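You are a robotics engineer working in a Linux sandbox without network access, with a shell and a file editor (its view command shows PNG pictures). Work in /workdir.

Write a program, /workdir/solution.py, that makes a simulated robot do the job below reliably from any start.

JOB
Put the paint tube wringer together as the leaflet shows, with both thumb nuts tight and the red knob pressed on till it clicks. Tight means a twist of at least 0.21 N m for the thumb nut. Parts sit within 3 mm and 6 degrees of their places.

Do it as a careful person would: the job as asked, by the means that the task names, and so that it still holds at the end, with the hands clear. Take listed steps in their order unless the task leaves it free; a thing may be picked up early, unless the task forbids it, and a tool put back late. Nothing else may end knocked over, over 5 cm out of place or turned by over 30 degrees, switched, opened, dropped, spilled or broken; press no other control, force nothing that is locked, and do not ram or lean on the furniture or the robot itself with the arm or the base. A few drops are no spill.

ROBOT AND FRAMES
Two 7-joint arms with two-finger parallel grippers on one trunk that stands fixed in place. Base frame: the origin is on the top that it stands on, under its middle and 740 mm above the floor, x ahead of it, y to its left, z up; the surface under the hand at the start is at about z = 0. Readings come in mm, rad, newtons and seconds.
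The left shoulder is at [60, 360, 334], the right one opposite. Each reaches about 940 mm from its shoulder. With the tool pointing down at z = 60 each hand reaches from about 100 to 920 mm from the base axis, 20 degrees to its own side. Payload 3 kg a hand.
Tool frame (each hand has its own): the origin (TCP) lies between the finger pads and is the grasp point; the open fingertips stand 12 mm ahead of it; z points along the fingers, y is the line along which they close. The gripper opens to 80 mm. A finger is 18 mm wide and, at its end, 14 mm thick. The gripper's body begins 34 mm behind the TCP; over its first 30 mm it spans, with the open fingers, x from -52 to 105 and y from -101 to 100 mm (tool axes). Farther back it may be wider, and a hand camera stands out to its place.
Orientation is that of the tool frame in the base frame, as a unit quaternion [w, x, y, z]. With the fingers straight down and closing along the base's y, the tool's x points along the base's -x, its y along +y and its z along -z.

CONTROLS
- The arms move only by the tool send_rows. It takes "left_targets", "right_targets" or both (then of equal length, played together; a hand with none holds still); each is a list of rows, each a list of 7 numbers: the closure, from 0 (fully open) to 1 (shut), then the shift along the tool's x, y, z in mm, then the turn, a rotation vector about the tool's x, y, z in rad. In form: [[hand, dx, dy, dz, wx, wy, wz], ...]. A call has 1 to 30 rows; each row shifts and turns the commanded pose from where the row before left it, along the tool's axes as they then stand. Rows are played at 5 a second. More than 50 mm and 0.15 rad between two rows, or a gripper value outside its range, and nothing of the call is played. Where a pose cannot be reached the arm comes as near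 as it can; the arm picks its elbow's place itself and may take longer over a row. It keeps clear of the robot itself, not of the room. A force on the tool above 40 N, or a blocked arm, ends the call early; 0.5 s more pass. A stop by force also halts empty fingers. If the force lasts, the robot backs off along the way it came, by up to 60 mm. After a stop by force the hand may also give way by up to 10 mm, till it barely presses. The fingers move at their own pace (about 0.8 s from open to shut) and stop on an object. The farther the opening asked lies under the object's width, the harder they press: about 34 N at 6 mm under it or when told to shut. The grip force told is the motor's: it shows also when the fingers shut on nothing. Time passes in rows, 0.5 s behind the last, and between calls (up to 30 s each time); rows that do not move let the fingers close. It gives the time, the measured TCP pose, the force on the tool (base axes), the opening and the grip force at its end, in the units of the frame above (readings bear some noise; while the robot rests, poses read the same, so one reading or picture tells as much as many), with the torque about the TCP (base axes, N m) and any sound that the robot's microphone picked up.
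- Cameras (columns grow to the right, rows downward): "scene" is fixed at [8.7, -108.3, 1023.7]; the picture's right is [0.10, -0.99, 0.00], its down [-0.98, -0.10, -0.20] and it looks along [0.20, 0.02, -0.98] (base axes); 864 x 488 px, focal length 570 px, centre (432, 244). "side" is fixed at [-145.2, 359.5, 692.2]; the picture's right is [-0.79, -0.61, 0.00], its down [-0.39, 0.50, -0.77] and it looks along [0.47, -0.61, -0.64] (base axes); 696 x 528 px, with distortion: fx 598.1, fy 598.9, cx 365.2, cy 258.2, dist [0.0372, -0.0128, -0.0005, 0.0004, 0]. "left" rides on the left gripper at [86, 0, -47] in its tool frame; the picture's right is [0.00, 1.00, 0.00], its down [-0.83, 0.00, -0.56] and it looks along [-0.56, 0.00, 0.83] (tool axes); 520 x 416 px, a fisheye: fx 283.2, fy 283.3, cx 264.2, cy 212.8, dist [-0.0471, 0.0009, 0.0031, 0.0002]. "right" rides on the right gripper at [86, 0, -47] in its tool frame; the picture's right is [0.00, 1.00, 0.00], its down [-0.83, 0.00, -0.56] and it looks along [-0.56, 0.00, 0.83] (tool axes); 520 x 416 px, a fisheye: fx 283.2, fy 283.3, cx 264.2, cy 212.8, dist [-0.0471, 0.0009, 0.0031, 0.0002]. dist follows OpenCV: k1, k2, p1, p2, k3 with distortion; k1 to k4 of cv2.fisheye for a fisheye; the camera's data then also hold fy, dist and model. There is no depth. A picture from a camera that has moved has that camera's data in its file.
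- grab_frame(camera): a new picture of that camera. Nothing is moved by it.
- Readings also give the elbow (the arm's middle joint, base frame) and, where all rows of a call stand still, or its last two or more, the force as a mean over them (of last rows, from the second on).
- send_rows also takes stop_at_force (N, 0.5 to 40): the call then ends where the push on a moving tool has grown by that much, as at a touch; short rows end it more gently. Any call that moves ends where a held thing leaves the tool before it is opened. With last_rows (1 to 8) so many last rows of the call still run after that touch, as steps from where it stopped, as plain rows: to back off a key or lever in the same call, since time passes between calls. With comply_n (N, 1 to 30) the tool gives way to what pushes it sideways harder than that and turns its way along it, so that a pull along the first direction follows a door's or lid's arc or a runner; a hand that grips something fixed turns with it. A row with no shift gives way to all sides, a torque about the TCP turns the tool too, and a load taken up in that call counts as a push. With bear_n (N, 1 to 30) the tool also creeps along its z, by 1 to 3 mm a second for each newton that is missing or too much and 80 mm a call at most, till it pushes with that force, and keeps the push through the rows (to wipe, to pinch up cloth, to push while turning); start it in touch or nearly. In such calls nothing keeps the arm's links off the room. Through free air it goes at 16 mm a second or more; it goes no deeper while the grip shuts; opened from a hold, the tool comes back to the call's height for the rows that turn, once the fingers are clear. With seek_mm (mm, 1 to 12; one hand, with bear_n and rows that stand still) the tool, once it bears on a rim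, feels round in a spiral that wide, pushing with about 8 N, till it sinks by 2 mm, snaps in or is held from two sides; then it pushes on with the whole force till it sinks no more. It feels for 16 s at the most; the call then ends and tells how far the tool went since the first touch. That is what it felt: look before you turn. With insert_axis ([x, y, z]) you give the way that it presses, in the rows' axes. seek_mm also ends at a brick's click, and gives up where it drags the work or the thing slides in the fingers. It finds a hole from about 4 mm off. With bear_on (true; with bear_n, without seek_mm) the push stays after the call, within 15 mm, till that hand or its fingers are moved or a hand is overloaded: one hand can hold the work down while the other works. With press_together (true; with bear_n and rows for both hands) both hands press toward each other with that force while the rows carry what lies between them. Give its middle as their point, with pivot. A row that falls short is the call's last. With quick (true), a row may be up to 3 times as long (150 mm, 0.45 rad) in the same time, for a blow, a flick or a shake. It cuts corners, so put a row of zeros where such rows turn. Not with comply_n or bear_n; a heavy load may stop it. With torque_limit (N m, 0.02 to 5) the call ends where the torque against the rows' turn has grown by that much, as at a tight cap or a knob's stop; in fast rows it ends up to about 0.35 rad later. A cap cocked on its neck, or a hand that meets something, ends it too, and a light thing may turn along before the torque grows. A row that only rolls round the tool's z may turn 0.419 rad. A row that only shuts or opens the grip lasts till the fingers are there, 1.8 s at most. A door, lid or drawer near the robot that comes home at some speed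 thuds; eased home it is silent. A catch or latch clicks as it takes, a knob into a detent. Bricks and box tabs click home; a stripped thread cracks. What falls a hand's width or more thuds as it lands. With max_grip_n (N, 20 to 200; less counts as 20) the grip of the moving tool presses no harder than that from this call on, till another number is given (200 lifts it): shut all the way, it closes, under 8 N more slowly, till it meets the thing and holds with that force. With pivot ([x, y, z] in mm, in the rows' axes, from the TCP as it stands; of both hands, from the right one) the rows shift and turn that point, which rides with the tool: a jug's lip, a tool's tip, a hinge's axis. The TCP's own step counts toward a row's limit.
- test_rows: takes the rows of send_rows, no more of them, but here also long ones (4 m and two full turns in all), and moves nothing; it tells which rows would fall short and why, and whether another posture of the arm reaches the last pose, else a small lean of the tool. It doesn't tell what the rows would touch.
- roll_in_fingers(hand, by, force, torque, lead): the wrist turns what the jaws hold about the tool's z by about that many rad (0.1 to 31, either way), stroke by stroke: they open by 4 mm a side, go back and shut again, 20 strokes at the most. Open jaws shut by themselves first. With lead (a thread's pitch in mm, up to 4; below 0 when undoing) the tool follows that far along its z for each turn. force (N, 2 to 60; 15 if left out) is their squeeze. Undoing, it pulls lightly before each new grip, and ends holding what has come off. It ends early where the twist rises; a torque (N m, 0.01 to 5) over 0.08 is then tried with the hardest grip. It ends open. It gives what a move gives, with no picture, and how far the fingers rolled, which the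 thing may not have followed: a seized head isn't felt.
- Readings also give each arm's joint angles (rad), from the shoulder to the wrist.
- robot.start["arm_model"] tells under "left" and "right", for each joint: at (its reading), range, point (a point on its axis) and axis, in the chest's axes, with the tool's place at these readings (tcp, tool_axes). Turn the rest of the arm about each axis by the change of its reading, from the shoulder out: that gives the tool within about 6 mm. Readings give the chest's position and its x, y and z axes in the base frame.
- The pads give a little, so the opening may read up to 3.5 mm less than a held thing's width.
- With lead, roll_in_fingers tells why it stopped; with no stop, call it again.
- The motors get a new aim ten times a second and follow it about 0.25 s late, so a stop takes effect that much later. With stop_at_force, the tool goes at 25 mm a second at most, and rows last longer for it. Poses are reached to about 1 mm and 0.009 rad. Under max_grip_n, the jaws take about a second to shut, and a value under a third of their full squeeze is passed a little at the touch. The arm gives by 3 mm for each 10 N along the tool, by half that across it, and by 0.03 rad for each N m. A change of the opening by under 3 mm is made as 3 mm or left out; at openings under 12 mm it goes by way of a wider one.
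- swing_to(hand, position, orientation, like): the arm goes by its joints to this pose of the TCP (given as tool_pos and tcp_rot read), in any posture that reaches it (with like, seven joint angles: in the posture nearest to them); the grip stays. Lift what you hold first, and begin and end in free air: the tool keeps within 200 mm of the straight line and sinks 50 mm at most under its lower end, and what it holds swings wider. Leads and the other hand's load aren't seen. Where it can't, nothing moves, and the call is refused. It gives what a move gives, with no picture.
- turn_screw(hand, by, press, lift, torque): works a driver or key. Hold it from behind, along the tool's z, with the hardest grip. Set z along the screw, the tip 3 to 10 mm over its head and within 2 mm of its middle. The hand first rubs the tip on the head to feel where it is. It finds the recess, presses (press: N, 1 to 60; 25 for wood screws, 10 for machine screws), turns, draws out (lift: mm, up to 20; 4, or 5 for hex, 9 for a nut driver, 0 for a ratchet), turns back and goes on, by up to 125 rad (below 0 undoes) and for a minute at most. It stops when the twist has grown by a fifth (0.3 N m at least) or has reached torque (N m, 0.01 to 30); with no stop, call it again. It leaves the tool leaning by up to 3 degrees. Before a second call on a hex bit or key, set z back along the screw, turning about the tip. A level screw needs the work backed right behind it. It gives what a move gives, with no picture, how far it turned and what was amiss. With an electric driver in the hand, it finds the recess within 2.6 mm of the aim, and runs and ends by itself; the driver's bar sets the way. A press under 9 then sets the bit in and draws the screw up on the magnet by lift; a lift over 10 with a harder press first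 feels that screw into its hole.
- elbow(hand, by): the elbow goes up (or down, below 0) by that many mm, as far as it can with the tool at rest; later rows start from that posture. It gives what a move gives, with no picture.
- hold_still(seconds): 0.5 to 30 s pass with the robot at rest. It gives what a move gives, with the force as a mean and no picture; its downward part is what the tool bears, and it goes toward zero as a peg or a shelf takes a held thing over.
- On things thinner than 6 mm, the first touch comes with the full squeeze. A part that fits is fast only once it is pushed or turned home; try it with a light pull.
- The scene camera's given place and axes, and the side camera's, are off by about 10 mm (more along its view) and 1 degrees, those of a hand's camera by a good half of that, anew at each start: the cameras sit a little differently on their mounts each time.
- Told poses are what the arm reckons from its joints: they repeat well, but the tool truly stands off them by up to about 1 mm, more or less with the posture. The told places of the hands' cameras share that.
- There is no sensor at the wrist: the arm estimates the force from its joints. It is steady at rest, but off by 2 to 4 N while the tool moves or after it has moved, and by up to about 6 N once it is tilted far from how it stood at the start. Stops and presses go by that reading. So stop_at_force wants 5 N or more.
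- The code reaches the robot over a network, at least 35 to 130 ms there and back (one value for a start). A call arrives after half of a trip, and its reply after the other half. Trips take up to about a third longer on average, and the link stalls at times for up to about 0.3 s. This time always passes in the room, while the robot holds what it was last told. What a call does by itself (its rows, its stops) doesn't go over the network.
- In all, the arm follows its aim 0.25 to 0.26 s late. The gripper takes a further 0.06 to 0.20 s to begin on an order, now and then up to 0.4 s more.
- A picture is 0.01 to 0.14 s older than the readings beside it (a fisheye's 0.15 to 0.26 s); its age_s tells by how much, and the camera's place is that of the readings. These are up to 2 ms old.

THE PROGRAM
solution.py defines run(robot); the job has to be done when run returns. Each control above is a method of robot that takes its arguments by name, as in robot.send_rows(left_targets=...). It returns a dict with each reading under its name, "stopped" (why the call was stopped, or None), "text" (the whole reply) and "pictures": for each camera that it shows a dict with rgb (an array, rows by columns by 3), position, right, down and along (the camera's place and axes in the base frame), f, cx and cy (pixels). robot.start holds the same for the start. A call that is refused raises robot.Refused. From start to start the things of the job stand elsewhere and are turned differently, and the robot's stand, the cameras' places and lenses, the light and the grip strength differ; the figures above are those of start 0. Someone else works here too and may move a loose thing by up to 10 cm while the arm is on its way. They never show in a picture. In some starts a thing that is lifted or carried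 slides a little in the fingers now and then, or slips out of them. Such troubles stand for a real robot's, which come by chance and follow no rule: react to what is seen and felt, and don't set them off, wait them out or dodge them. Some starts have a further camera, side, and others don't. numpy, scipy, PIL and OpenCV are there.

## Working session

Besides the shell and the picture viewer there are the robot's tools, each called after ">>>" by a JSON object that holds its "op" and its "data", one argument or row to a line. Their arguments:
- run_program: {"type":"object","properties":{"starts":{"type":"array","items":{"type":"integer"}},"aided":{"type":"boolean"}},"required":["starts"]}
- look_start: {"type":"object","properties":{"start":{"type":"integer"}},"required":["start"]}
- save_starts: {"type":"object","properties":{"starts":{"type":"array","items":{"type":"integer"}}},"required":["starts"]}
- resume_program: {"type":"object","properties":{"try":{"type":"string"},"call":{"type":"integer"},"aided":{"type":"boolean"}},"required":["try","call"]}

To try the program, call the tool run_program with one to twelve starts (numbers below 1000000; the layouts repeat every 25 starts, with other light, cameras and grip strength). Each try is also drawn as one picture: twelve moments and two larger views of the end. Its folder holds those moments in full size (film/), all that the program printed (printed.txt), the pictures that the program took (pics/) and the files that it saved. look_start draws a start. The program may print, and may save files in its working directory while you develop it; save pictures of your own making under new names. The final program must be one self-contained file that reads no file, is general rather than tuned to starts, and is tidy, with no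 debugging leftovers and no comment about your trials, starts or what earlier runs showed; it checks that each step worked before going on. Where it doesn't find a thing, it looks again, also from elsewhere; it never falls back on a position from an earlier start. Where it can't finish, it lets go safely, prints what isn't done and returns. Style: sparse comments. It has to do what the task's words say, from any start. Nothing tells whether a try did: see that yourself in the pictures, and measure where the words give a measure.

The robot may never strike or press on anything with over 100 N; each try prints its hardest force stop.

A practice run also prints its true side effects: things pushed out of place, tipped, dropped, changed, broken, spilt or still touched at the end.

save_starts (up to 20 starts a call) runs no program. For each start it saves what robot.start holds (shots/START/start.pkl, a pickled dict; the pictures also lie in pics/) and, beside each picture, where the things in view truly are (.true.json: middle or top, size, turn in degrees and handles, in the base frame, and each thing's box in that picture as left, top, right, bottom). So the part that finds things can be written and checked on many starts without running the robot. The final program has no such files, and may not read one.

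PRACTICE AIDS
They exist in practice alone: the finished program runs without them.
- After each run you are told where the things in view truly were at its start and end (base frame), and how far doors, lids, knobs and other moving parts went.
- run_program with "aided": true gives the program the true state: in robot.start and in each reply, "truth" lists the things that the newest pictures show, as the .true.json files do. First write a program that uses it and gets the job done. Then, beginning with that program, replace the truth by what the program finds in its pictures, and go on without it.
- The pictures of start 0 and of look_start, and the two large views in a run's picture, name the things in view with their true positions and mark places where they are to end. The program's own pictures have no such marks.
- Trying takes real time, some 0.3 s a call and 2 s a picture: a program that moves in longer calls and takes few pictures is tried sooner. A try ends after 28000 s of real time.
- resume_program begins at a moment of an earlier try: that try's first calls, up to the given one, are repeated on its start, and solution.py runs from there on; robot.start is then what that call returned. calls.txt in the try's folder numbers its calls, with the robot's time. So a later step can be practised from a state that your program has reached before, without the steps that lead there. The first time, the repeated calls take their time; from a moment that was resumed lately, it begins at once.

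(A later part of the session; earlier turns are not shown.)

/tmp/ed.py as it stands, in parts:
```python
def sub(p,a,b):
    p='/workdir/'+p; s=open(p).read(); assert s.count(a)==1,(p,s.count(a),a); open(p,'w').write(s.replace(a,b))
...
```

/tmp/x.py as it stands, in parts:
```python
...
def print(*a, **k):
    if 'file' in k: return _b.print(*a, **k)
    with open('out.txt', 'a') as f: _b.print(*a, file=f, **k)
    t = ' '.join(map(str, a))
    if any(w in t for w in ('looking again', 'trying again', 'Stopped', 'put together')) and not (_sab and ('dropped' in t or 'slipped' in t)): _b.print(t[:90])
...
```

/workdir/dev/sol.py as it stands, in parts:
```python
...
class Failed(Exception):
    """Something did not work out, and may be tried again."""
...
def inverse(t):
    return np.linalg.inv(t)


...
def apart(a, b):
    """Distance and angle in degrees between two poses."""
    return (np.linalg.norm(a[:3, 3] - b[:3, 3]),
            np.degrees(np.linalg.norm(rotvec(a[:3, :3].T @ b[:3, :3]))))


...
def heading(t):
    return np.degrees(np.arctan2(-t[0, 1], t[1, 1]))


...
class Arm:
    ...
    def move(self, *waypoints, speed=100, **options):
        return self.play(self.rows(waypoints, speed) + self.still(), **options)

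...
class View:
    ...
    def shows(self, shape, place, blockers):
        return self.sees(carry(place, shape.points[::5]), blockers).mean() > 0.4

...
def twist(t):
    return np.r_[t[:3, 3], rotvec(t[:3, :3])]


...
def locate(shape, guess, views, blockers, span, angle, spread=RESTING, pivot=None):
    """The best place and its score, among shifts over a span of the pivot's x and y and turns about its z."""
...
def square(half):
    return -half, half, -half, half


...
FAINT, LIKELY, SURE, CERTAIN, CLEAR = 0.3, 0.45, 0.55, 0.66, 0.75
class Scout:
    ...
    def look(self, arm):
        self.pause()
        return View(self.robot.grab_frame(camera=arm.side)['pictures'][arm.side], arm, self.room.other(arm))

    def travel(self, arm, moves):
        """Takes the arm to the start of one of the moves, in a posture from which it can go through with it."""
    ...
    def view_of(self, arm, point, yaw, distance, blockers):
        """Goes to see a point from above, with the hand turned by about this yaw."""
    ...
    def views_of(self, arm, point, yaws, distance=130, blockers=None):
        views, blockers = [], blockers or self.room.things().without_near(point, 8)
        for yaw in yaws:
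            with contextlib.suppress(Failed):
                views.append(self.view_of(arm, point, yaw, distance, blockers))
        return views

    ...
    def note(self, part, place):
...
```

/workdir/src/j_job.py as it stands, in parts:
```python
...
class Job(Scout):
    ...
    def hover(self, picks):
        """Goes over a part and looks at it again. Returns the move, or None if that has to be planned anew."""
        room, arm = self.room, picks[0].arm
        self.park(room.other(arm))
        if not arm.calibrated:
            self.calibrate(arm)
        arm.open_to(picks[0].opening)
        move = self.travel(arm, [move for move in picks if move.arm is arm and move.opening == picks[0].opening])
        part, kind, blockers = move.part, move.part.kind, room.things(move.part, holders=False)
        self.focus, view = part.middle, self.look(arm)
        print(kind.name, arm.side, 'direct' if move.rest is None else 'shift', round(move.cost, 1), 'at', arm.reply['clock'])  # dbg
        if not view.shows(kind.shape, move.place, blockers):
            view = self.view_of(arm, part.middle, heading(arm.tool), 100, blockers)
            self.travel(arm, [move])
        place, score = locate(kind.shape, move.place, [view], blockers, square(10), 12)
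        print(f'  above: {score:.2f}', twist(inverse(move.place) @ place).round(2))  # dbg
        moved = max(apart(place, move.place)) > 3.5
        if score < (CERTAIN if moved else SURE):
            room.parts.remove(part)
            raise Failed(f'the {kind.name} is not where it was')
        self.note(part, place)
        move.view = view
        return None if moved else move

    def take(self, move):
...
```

```bash
cd /workdir && cat src/i_survey.py; cat dev/r_log.py
```

```text
# ---------------------------------------------------------------- getting about and looking round

LENS_SPREAD = [4, 4, 6, 0.6, 0.6, 0.6]
SWEEP = [(-50, 300, -90), (0, 300, -90), (50, 300, -90), (50, 300, 90), (0, 300, 90), (-50, 300, 90)]
SEARCH_ORDER = (LONG_ROLLER, SHORT_ROLLER, KNOB, BRIDGE, GUIDE, BLOCK, NUT)
FAINT, LIKELY, SURE, CERTAIN, CLEAR = 0.3, 0.45, 0.55, 0.66, 0.75


class Scout:
    def __init__(self, robot):
        self.robot = robot
        self.right, self.left = Arm(robot, 'right'), Arm(robot, 'left')
        self.room = Room([self.right, self.left])
        self.random = np.random.default_rng(0)
        self.tumbled, self.dismissed = set(), []
        self.focus = self.right.tool[:3, 3]

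    def pause(self):
        reply = self.robot.hold_still(seconds=0.5)
        for arm in self.room.arms:
            arm.read(reply)

    def look(self, arm):
        self.pause()
        return View(self.robot.grab_frame(camera=arm.side)['pictures'][arm.side], arm, self.room.other(arm))

    def travel(self, arm, moves):
        """Takes the arm to the start of one of the moves, in a posture from which it can go through with it."""
        space = self.room.space(arm)
        for move in moves[:4]:
            tried = []
            for q in move.postures:
                if len(tried) == 3 or any(np.abs(q - other).max() < 0.5 for other in tried):
                    continue
                tried.append(q)
                route = space.route(arm.q, q, arm.held is not None, self.random)
                if (route is not None and all(arm.swing(waypoint) for waypoint in route[:-1]) and arm.swing(q, move.path[0])
                        and (len(move.path) == 1 or arm.can_follow(move.path[1:]))):
                    return move
                print('  [no way]', route is None, end=' ')  # dbg
        raise Failed(f'the {arm.side} arm found no way')

    def go_to_any(self, arm, choices):
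        self.travel(arm, feasible(self.room.space(arm), [Move(cost, [tool], arm.q) for cost, tool in choices], 3, 8))

    def view_of(self, arm, point, yaw, distance, blockers):
        """Goes to see a point from above, with the hand turned by about this yaw."""
        blockers = blockers + arm.links().without_near(arm.tool[:3, 3], 250)
        choices = []
        for turned, lean, further in product(range(-180, 180, 30), (0, 15, -20, -40), (0, 50)):
            tool = grip(point, yaw + turned, lean, distance + further)
            if not blockers.hide(point[None], carry(tool, CAMERA_AT))[0]:
                choices.append((max(lean / 8, -lean / 20) + further / 25 + abs(turned) / 15, tool))
        self.go_to_any(arm, choices)
        return self.look(arm)

    def views_of(self, arm, point, yaws, distance=130, blockers=None):
        views, blockers = [], blockers or self.room.things().without_near(point, 8)
        for yaw in yaws:
            with contextlib.suppress(Failed):
                views.append(self.view_of(arm, point, yaw, distance, blockers))
        return views

    def park(self, arm):
        side = 1 if arm is self.left else -1
        if apart(arm.tool, arm.parked)[0] > 5:
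            self.go_to_any(arm, [(abs(bearing - 40) / 20 + abs(yaw) / 90, pose(arm.chain.foot) @ spin(EZ, side * bearing)
                                  @ grip((330, 0, 420), yaw, 0, 0)) for bearing in (40, 20, 0) for yaw in (0, 45, -45)])
            arm.parked = arm.tool

    def sweep(self, stations):
        views = []
        for bearing, radius, yaw in stations:
            with contextlib.suppress(Failed):
                self.go_to_any(self.right, [
                    (cost, pose(self.right.chain.foot) @ spin(EZ, bearing + offset) @ grip((radius, 0, height), yaw, -12, 0))
                    for cost, offset, height in ((0, 0, 305), (2, 0, 340), (4, -0.2 * bearing, 340))])
                views.append(self.look(self.right))
        return views

    def random_sweep(self):
        return self.sweep([(bearing + self.random.uniform(-12, 12), self.random.uniform(280, 400),
                            self.random.choice([-140, -90, -45, 0, 45, 90, 140])) for bearing in range(-75, 76, 30)])

    def survey(self):
        self.left.move(shift(z=max(0, 390 - self.left.tool[2, 3])) @ self.left.tool)
        self.park(self.left)
        views = self.sweep(SWEEP)
        for tries_left in (2, 1, 0):
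            try:
                self.find_table(views)
                self.find_leaflet(views)
                views += self.find_frame(views)
                break
            except Failed:
                if not tries_left:
                    raise
                views += self.random_sweep()
        self.find_table(views)
        self.find_leaflet(views)
        self.search(views)

    def find_table(self, views):
        chart = Chart(views, Boxes(), (-200, 900, -1200, self.room.span[3]), 0)
        bare = cv2.morphologyEx((chart.blend('table') > 0.7).astype(np.uint8), cv2.MORPH_OPEN, np.ones((15, 15)))
        xs, ys = (chart.corner[axis] + CELL * np.flatnonzero(bare.sum(axis) * CELL > 100) for axis in (0, 1))
        if not len(xs) or not len(ys):
            raise Failed('the table was not found')
        self.room.span = (xs[0], xs[-1] - 10, ys[0] + 10, self.room.span[3])

    def find_leaflet(self, views):
        """The leaflet stands on the table like a tent; its foot shows as a long straight end of the bare top."""
        room = self.room
        chart = Chart(views, Boxes(), (200, room.span[1] - 90, room.span[2], room.span[3] + 200), 0)
        covered = chart.blend('grey') * ~chart.bare()
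        strip = np.array([(0, -210), (40, -210), (40, 210), (0, 210)])
        found = [guess for guess in chart.search(covered, [strip], range(-30, 31, 2), 0.15, 3) if guess[1, 3] < room.span[3] - 100]
        if found:
            place, score = judge(LEAFLET_SHAPE, found[0], views, Boxes(), (15, 30, 1, 0.3, 2, 5), 20)
            print('leaflet', round(score, 2), place[:2, 3].round(), round(heading(place)))  # dbg
            room.leaflet = place if score > 0.25 else None

    def find_frame(self, views):
        room = self.room
        chart = Chart(views, room.things(), room.field(), 8)
        plate = FRAME_SHAPE.solids[0].corners[:, :2] - FRAME_SHAPE.middle[:2]
        for guess in chart.search(chart.blend('blue'), [plate], range(-90, 90, 5), 0.3, 2):
            room.frame = guess @ shift(*-FRAME_SHAPE.middle[:2])
            with contextlib.suppress(Failed):
                return self.calibrate(self.right)
        room.frame = None
        raise Failed('the frame was not found')

    def calibrate(self, arm):
        """Fits the way the arm's camera sits on its mount, and with the first camera the frame's place."""
        room, middle = self.room, shift(*FRAME_SHAPE.middle[:2])
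        views = self.views_of(arm, carry(room.frame, FRAME_SHAPE.middle), (90, 0, -90, 180), blockers=room.fixtures())
        if len(views) < 2:
            raise Failed(f'the {arm.side} camera cannot get over the frame')
        blockers, results = room.things(frame=False), []
        for attempt in range(24):
            scatter = self.random.normal(size=8) * [3, 3, 5, 0, 0, 0, 4, 4] * (attempt > 0)
            turned = (0, 0, 180, 0, 90, -90)[attempt % 6] * (arm is self.right)
            arm.lens = nudge(scatter[:6])
            place = guess = room.frame @ middle @ shift(*scatter[6:]) @ spin(EZ, turned) @ inverse(middle)
            for reach in (20, 10, 6):
                place, share = fit(FRAME_SHAPE, place, views, blockers, (15, 15, 0.7, 0.3, 0.3, 20), reach,
                                   expected=guess, lens_spread=LENS_SPREAD)
            results.append((share, place, arm.lens))
            if share > 0.62:
                break
        share, place, arm.lens = max(results, key=lambda result: result[0])
        print(f'{arm.side} camera fitted, share {share:.2f}', attempt, twist(arm.lens).round(3), place[:3, 3].round(1), round(heading(place), 2))  # dbg
        if share < 0.45:
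            raise Failed(f'the {arm.side} camera does not make out the frame')
        arm.calibrated = True
        if arm is self.right:
            room.frame = place
        return views

    def missing(self):
        needed, known = [kind for kind, _ in STEPS], [part.kind for part in self.room.parts]
        return [kind for kind in SEARCH_ORDER for _ in range(needed.count(kind) - known.count(kind))]

    def refresh(self, views):
        """Brings the places of the loose parts up to date, and forgets those that are seen to be gone."""
        room = self.room
        for part in room.loose():
            kind, blockers = part.kind, room.things(part)
            near = [view for view in nearest(views, part.middle, blockers)
                    if np.linalg.norm(view.camera[:3, 3] - part.middle) < 330 and view.shows(kind.shape, part.place, blockers)]
            if near:
                place, score = locate(kind.shape, part.place, near, blockers, square(6), 8)
                if score > (LIKELY if max(apart(place, part.place)) < 4 else CERTAIN):
                    self.note(part, place)
                else:
                    print('  gone:', kind.name, round(score, 2))  # dbg
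                    room.parts.remove(part)
                    room.clutter += kind.boxes.at(part.place)

    def search(self, views):
        """Finds the parts that are missing, looking on from elsewhere if need be."""
        self.room.surveyed = False
        for lap in range(3):
            if (lap or not views) and self.missing():
                views = views[-12:] + self.random_sweep()
            for kind in self.missing():
                self.find_part(kind, views, lap > 0 or kind in self.tumbled, lap > 0)
        self.room.surveyed = True

    def find_part(self, kind, views, any_rest, raised):
        room = self.room
        rests = [kind.stocked] + [rest for _, rest in kind.rests if any_rest and rest is not kind.stocked]
        holders = kind not in (LONG_ROLLER, SHORT_ROLLER, KNOB)
        things, taken = room.things(), room.things(frame=False, holders=holders and not any_rest)
        floors = [(0, room.field())] + [(height, np.repeat(middle, 2) + square(100))
                                        for height, middle in room.ledges() if raised]
        found = [(Part(kind, place), score) for (height, span), rest in product(floors, rests)
                 for place, score in detect(kind, shift(z=height) @ rest, views, things, span) if score > FAINT]
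        found = [(part, score) for part, score in found if part.overlap(taken) < (0.4 if any_rest else 0.15)]

        def promise(candidate):
            part, score = candidate
            letdowns = sum(other is kind and np.linalg.norm(part.middle - point) < 20 for other, point in self.dismissed)
            distance = min(np.linalg.norm(part.middle - view.camera[:3, 3]) for view in views)
            return score - 0.2 * letdowns - any_rest * distance / 1000

        print(kind.name, [(round(float(score), 2), *part.middle[:2].round().tolist()) for part, score in sorted(found, key=promise)[::-1][:3]])  # dbg
        for _ in range(3):
            if not found:
                return
            part, score = max(found, key=promise)
            point = part.middle
            if score < CERTAIN or any_rest:
                part.place, score = self.examine(kind, point, rests, any_rest)
            if score > SURE and part.overlap(room.things(holders=holders)) < 0.15:
                room.parts.append(part)
                return self.note(part, part.place)
            self.dismissed.append((kind, point))
            found = [(other, score) for other, score in found if np.linalg.norm(other.middle - point) > 20]

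    def examine(self, kind, point, rests, may_lean):
        """Looks closely from three sides to tell in which rest, and where exactly, a part lies."""
        room, shape = self.room, kind.shape
        views, blockers = self.views_of(self.right, point, (50, -70, 170), 85), room.things(holders=False)
        heights = [0] + [height for height, middle in room.ledges() if np.abs(point[:2] - middle).max() < 80]

        def best(guesses, spread):
            results = [identify(kind, shift(*(point - carry(guess, shape.middle))[:2]) @ guess, views, blockers, 13, spread)
                       for guess in guesses]
            print('  examined', [round(float(score), 2) for _, score in results])  # dbg
            return max(results, key=lambda result: result[1])

        place, score = best([shift(z=height) @ rest for height, rest in product(heights, rests)], RESTING)
        if may_lean and FAINT < score < CLEAR:
            leaning, better = best([shape.grounded(spin(axis, angle) @ rest) for (_, rest), axis, angle
                                    in product(kind.rests, (EX, EY), (-28, -12, 12, 28))], LEANING)
            if better > max(CERTAIN, score + 0.1):
                return leaning, better
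        return place, score

    def note(self, part, place):
        room, height = self.room, place[2, 3]
        part.place = place
        level = shift(*place[:3, 3]) @ spin(EZ, heading(place))
        if part.kind is LONG_ROLLER and 22 < height < 27:
            room.cradle = level @ shift(-28)
        elif part.kind is SHORT_ROLLER and 22 < height < 27 and room.cradle is not None:
            room.cradle = level @ spin(EZ, 180 * (level[:3, 0] @ room.cradle[:3, 0] < 0)) @ shift(28)
        elif part.kind is KNOB and 26 < height < 32:
            room.chock = level




import pickle as _pickle, os as _os, time as _time, builtins as _b, traceback as _tb
_views, _short = [], []
def print(*a, **k):
    if 'file' in k: return _b.print(*a, **k)
    with open('out.txt', 'a') as f: _b.print(*a, file=f, **k)
    t = ' '.join(map(str, a))
    if any(w in t for w in ('looking again', 'trying again', 'Stopped', 'put together')) and not (_sab and ('dropped' in t or 'slipped' in t)): _b.print(t[:90])
def _logged(self, arm):
    reply = self.robot.hold_still(seconds=0.5)
    for each in self.room.arms: each.read(reply)
    o = self.robot.grab_frame(camera=arm.side); pic = o['pictures'][arm.side]
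    r = self.room
    state = dict(lens=arm.lens, frame=r.frame, leaflet=r.leaflet, cradle=r.cradle, chock=r.chock, span=r.span, parts=[(p.kind.name, p.place, p.mounted) for p in r.parts],
                 held=arm.held and r.parts.index(arm.held), in_hand=getattr(arm, 'in_hand', None), call=self.robot.n)
    with open('views.pkl', 'ab') as f:
        _pickle.dump((pic, {k: v for k, v in reply.items() if k != 'pictures'}, o.get('truth'), arm.side, state), f)
    _views.append(0); print(f'#{len(_views) - 1}', end=' ')
    return View(pic, arm, self.room.other(arm))
Scout.look = _logged

class _Spy:
    def __init__(self, robot): self.robot, self.start, self.Refused, self.n = robot, robot.start, robot.Refused, 0
    def __getattr__(self, name):
        def call(**k):
            try: r = getattr(self.robot, name)(**k)
            except self.Refused as e:
                print('R', end=' ')
                with open('log.txt', 'a') as f: print('REFUSED', name, k, e, file=f)
                raise
            self.n += 1
            with open('log.txt', 'a') as f: print(self.n, name, str(k)[-250:], '\n   ', ' | '.join(l for l in r.get('text', '').split('\n') if not l.startswith(('chest', 'left_' if k.get('hand', 'left' if 'left_targets' in k else '') != 'left' else 'right_'))), file=f)
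            if 'heard' in r.get('text', ''): print('<' + r['text'].partition('heard:')[2].partition('\n')[0] + f' @{self.n}>', end=' ')
            return r
        return call

_KINDS = {k.name: k for k, _ in STEPS}
class _P(_pickle.Pickler):
    def persistent_id(self, o):
        return o.name if isinstance(o, Kind) else 'robot' if isinstance(o, _Spy) else 'C:' + o.__name__ if isinstance(o, type) and globals().get(o.__name__) is o and o.__module__ == __name__ else None
class _U(_pickle.Unpickler):
    def persistent_load(self, i): return self.spy if i == 'robot' else globals()[i[2:]] if i.startswith('C:') else _KINDS[i]
_step = Job.step
def _saved(self, kind, seat):
    i = next(i for i, s in enumerate(STEPS) if s[1] is seat)
    _now[0] = i
    with open(f'state{i}.pkl', 'wb') as f: _P(f).dump(self)
    print(f'[step {i} call {self.robot.n} cpu {_time.process_time():.0f}]', end=' ')
    return _step(self, kind, seat)
Job.step = _saved
_recover, _count = Job.recover, []
def _limited(self, *a):
    _count.append(0)
    if len(_count) > 9 + 3 * len(_sab): raise Stuck('too many recoveries (dev)')
    print(f'[recover call {self.robot.n}]', end=' ')
    return _recover(self, *a)
Job.recover = _limited
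_align, _swing, _sab, _now, _rng = Job.align, Arm.swing, {}, [0], np.random.default_rng()
if _os.path.exists('/workdir/dev/sabotage.txt'): _sab = eval(open('/workdir/dev/sabotage.txt').read())
def _drop(arm):
    arm.open_to(min(80, arm.width + 14)); arm.play(arm.still(4)); arm.open_to(0); arm.play(arm.still(3)); print('[dropped on purpose at', arm.tool[:3, 3].round(), ']', end=' ')
def _dropping(self, arm, seat):
    i = _now[0]
    if _sab.get(i):
        x = _sab[i].pop(0)
        if x != 'swing': arm.move(shift(*x) @ arm.tool, speed=50, stop_at_force=8)
        if x != 'swing' or _rng.random() < .3: _drop(arm)
    return _align(self, arm, seat)
def _swinging(self, q, target=None):
    i = _now[0]
    if self.held and _sab.get(i) and _sab[i][0] == 'swing' and _rng.random() < (.8 if target is not None else .3):
        _sab[i].pop(0); _swing(self, self.q + _rng.random() * (q - self.q)); _drop(self)
        raise Failed('dropped')
    return _swing(self, q, target)
Job.align, Arm.swing = _dropping, _swinging
_run = run
def run(robot):
    np.set_printoptions(suppress=True)
    spy = _Spy(robot)
    if not _os.path.exists('/workdir/dev/resume.txt'): return _run(spy)
    d, i, n, *first = open('/workdir/dev/resume.txt').read().split(); spy.n = int(n)
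    with open(f'/workdir/runs/{d}/state{i}.pkl', 'rb') as f:
        u = _U(f); u.spy = spy; job = u.load()
    for p in job.room.parts: p.__dict__.setdefault('lift', LIFT * EZ)
    job.pause()
    try:
        for kind, seat in STEPS[int((first or [i])[0]):int(first[1]) if len(first) > 1 else None]: job.step(kind, seat)
    except Stuck as e: print('Stopped', e)
    job.park(job.right)
```

```bash
cd /workdir && cp -r src /tmp/src_041 && cat > /tmp/e1.py <<'EOF'
import sys; sys.path.insert(0,'/tmp')
from ed import *
sub('src/j_job.py', '''        self.focus, view = part.middle, self.look(arm)
        print(kind.name, arm.side, 'direct' if move.rest is None else 'shift', round(move.cost, 1), 'at', arm.reply['clock'])  # dbg
        if not view.shows(kind.shape, move.place, blockers):
            view = self.view_of(arm, part.middle, heading(arm.tool), 100, blockers)
            self.travel(arm, [move])
        place, score = locate(kind.shape, move.place, [view], blockers, square(10), 12)
        print(f'  above: {score:.2f}', twist(inverse(move.place) @ place).round(2))  # dbg
        moved = max(apart(place, move.place)) > 3.5
        if score < (CERTAIN if moved else SURE):
            room.parts.remove(part)
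            raise Failed(f'the {kind.name} is not where it was')
        self.note(part, place)
        move.view = view
        return None if moved else move
''', '''        self.focus, yaw = part.middle, heading(arm.tool)
        print(kind.name, arm.side, 'direct' if move.rest is None else 'shift', round(move.cost, 1), 'at', arm.reply['clock'])  # dbg
        for yaws in ((), (yaw,), (yaw + 120,)):
            for move.view in self.views_of(arm, part.middle, yaws, 100, blockers) if yaws else [self.look(arm)]:
                if not move.view.shows(kind.shape, move.place, blockers):
                    continue
                place, score = locate(kind.shape, move.place, [move.view], blockers, square(10), 12)
                print(f'  above: {score:.2f}', twist(inverse(move.place) @ place).round(2))  # dbg
                moved = max(apart(place, move.place)) > 3.5
                if score > (CERTAIN if moved else LIKELY):
                    self.note(part, place)
                    return None if moved else self.travel(arm, [move]) if yaws else move
        room.parts.remove(part)
        raise Failed(f'the {kind.name} is not where it was')
''')
EOF
python3 /tmp/e1.py; cat /tmp/ed.py; cat src/*.py | grep -v '# dbg' | awk 'length > 120' | wc -l;  cat src/*.py | grep -v '# dbg' | awk 'length > 120 {print length": "$0}'
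```

```text
def sub(p,a,b):
    p='/workdir/'+p; s=open(p).read(); assert s.count(a)==1,(p,s.count(a),a); open(p,'w').write(s.replace(a,b))
def between(p,a,b,new):
    p='/workdir/'+p; s=open(p).read(); i=s.index(a); j=s.index(b,i); open(p,'w').write(s[:i]+new+s[j:])
48
122:             cosine = (fore @ fore + upper @ upper - (reach ** 2).sum(-1)) / (2 * np.sqrt((fore @ fore) * (upper @ upper)))
126:             d5, d6 = two_turns(axes[4], axes[5], rotate(outer.transpose(0, 2, 1), reach), unbend @ upper - fore, wrist_branch)
121:         return Boxes(poses=np.concatenate([self.poses, other.poses]), halves=np.concatenate([self.halves, other.halves]))
121:         cost = (6 * (1 - np.minimum(margin / 0.2, 1)) ** 2 + 4 * (margin < 0.02) + 4 * (1 - np.minimum(gap / 30, 1)) ** 2
124:             points = start[edge] + (end - start)[edge] * np.concatenate([(np.arange(n) + 0.5) / n for n in counts])[:, None]
126:             columns.append((points[keep], ((end - start) / length[:, None])[edge], piece.edges[edge, 2:], piece.smooth[edge]))
126:         return np.concatenate([top.mean(0) + share * (top - top.mean(0)) for top in tops if len(top) for share in (0.2, 0.6)])
126:     + [Piece([(t * 4.6, 8.4), (t * 4.6, TOP - 3), (t * 6.3, TOP), (t * 25.8, TOP), (t * 25.8, 8.4)], s * 40.4, s * 49.7, True)
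129: FRAME_BOXES = Boxes((-72, 45, -75, 75, 0, 8.5), *[(x - 4, x + 4, s * 60, s * 68, 8, 10.5) for x in (-62.4, 33.8) for s in SIDES],
134: LEAFLET_BOXES = (Boxes((0, 8, -212, 212, 0, 312)).at(spin(EY, 31)) + Boxes((20, 200, -212, 212, 0, 30), (90, 200, -212, 212, 0, 150)))
127: FOOT_BOXES = Boxes((-156, 8, -96, 96, 0, 16), (-135, 0, -68, 68, 0, 100), (0, 66, -45, 45, 0, 140), (-55, 45, -62, 62, 0, 140))
125:         return pose(random.choice(self.points, count), rotations) @ pose(random.uniform((-8, 0, -11), (8, 0, 0), (count, 3)))
130:         costs = self.cost + 4 * (1 - contact) + 50 * (contact < 0.25) + np.linalg.norm(shares @ self.points - middle, axis=1) / 10
125:         return max(self.rests, key=lambda rest: max(rest[1][2, :3] @ (place @ twist)[2, :3] for _, twist in self.pick_turns))
124:     Shape([cuboid(-8.9, 8.9, s * 5.35, s * 8.7, 4.1, 18) for s in SIDES] + [cuboid(-4, 4, -5.35, 5.35, 0, 18)], 1, 'brass'),
127:           + [hole(0, s * PEG_Y, 3.1, *levels) for s in SIDES for levels in ((5.2, 6.2), (1, 0))], 1.6, 'steel', polished=True),
121:         return index, points, slopes, along[:, ::-1] * [1, -1] / np.maximum(np.linalg.norm(along, axis=1), 1e-9)[:, None]
126:         index, points, slopes, normals = (column[::1 + len(column) // 150] for column in self.outline(shape, place, blockers))
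122:         edges = (self.sample(self.lines, pixels) * np.c_[normals[:, 0] ** 2, normals.prod(1), normals[:, 1] ** 2]).sum(-1)
121:         return np.array([[layer.sum(1) for layer in layers], [np.full(len(shifts), layer.shape[1]) for layer in layers]])
134:         matches = [view.match(shape, shift(*pivot[:3, :3] @ own) @ turned, pivot, blockers, reach) for view, own in zip(views, slack)]
126:         drift = np.r_[np.r_[twist(inverse(pivot) @ place @ inverse(expected) @ pivot), twist(arm.lens)][:free], slack.ravel()]
133:             step = np.linalg.solve((jacobian.T * weight) @ jacobian + stiffness, jacobian.T @ (weight * offsets) - stiffness @ drift)
126:             scores.append(cv2.filter2D(image, -1, fill / fill.sum() - around / around.sum(), borderType=cv2.BORDER_REPLICATE))
121:     place, score = locate(shape, guess, near, blockers, square(half), 90 if shape is SHORT_ROLLER.shape else 180, spread)
121:         axles = [np.sqrt(np.prod(likeness(LONG_AXLE, end, nearest(views, carry(end, LONG_AXLE.middle), blockers) or near,
156:             (-900, 1500, -2000, 1500, -100, -3), (-900, -200, -2000, 1500, 0, 1500), (far, 1500, -2000, 1500, 0, 1500), (-900, 1500, -2000, right, 0, 1500),
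132:         points = np.array(list(product(np.arange(max(back + 100, 100), far - 100, 25), np.arange(right + 120, left - 60, 25), [0])))
123:     for move, gaps in zip(moves, np.split(space.hand_gap(np.concatenate(poses)), np.cumsum([len(p) for p in poses])[:-1])):
125:         if any(np.abs(move.path[-1] - tool)[:3, :3].max() < 0.08 and apart(move.path[-1], tool)[0] < 10 for tool in refused):
153:             moves = [pick_move(cost + extra + penalty, place @ twist, hold, near, part.lift, arm=arm, part=part, width=width, opening=opening, rest=None)
122:                   place=spot @ spin(EZ, yaw) @ rest) for cost, spot in room.free_spots(part) for yaw in range(0, 360, 30)]
121:         return holds, lifts, np.where(gaps > 1, costs, np.inf), costs + squeeze(gaps) + 5 * (gaps < 1.5) + 100 * ~hopeful
126:         steps = random.normal(size=(4, len(k), 6)) * size * [3, 0, 3, 0.06, 0.15, 0.2] * (random.random((4, len(k), 6)) < 0.6)
135:     return feasible(space, [pick_move(cost, place, hold, None, lift, arm=arm, part=part, width=pinch.width, opening=opening, rest=rest)
124:                 if (route is not None and all(arm.swing(waypoint) for waypoint in route[:-1]) and arm.swing(q, move.path[0])
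121:             self.go_to_any(arm, [(abs(bearing - 40) / 20 + abs(yaw) / 90, pose(arm.chain.foot) @ spin(EZ, side * bearing)
125:                     (cost, pose(self.right.chain.foot) @ spin(EZ, bearing + offset) @ grip((radius, 0, height), yaw, -12, 0))
131:         found = [guess for guess in chart.search(covered, [strip], range(-30, 31, 2), 0.15, 3) if guess[1, 3] < room.span[3] - 100]
127:                     if np.linalg.norm(view.camera[:3, 3] - part.middle) < 330 and view.shows(kind.shape, part.place, blockers)]
121:             letdowns = sum(other is kind and np.linalg.norm(part.middle - point) < 20 for other, point in self.dismissed)
124:             results = [identify(kind, shift(*(point - carry(guess, shape.middle))[:2]) @ guess, views, blockers, 13, spread)
127:                 later.parts = ([Part(kind, room.frame @ seat) for kind, seat in STEPS[:turn_at + (kinds.count(part.kind) > 1)]]
123:         frame, share = fit(FRAME_SHAPE, room.frame, [view], blockers, (1.5, 1.5, 1.5, 0.2, 0.2, 0.4), 4, room.frame @ seat)
122:         """Gets the held part into its seat, or a nut on to its stud. Returns the tool's pose at the seat, and the way."""
124:                 place, score = locate(kind.shape, seated, views, blockers, (-1, 1, -2, 22), 10, (1, 6, 0.7, 1, 2, 4), pivot)
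121:         if kind not in self.tumbled or kind not in self.missing() or np.linalg.norm((part.middle - self.focus)[:2]) > 70:
128:                     self.put_down(arm, max((rest for _, rest in part.kind.rests), key=lambda rest: rest[2, :3] @ upward), False)
```

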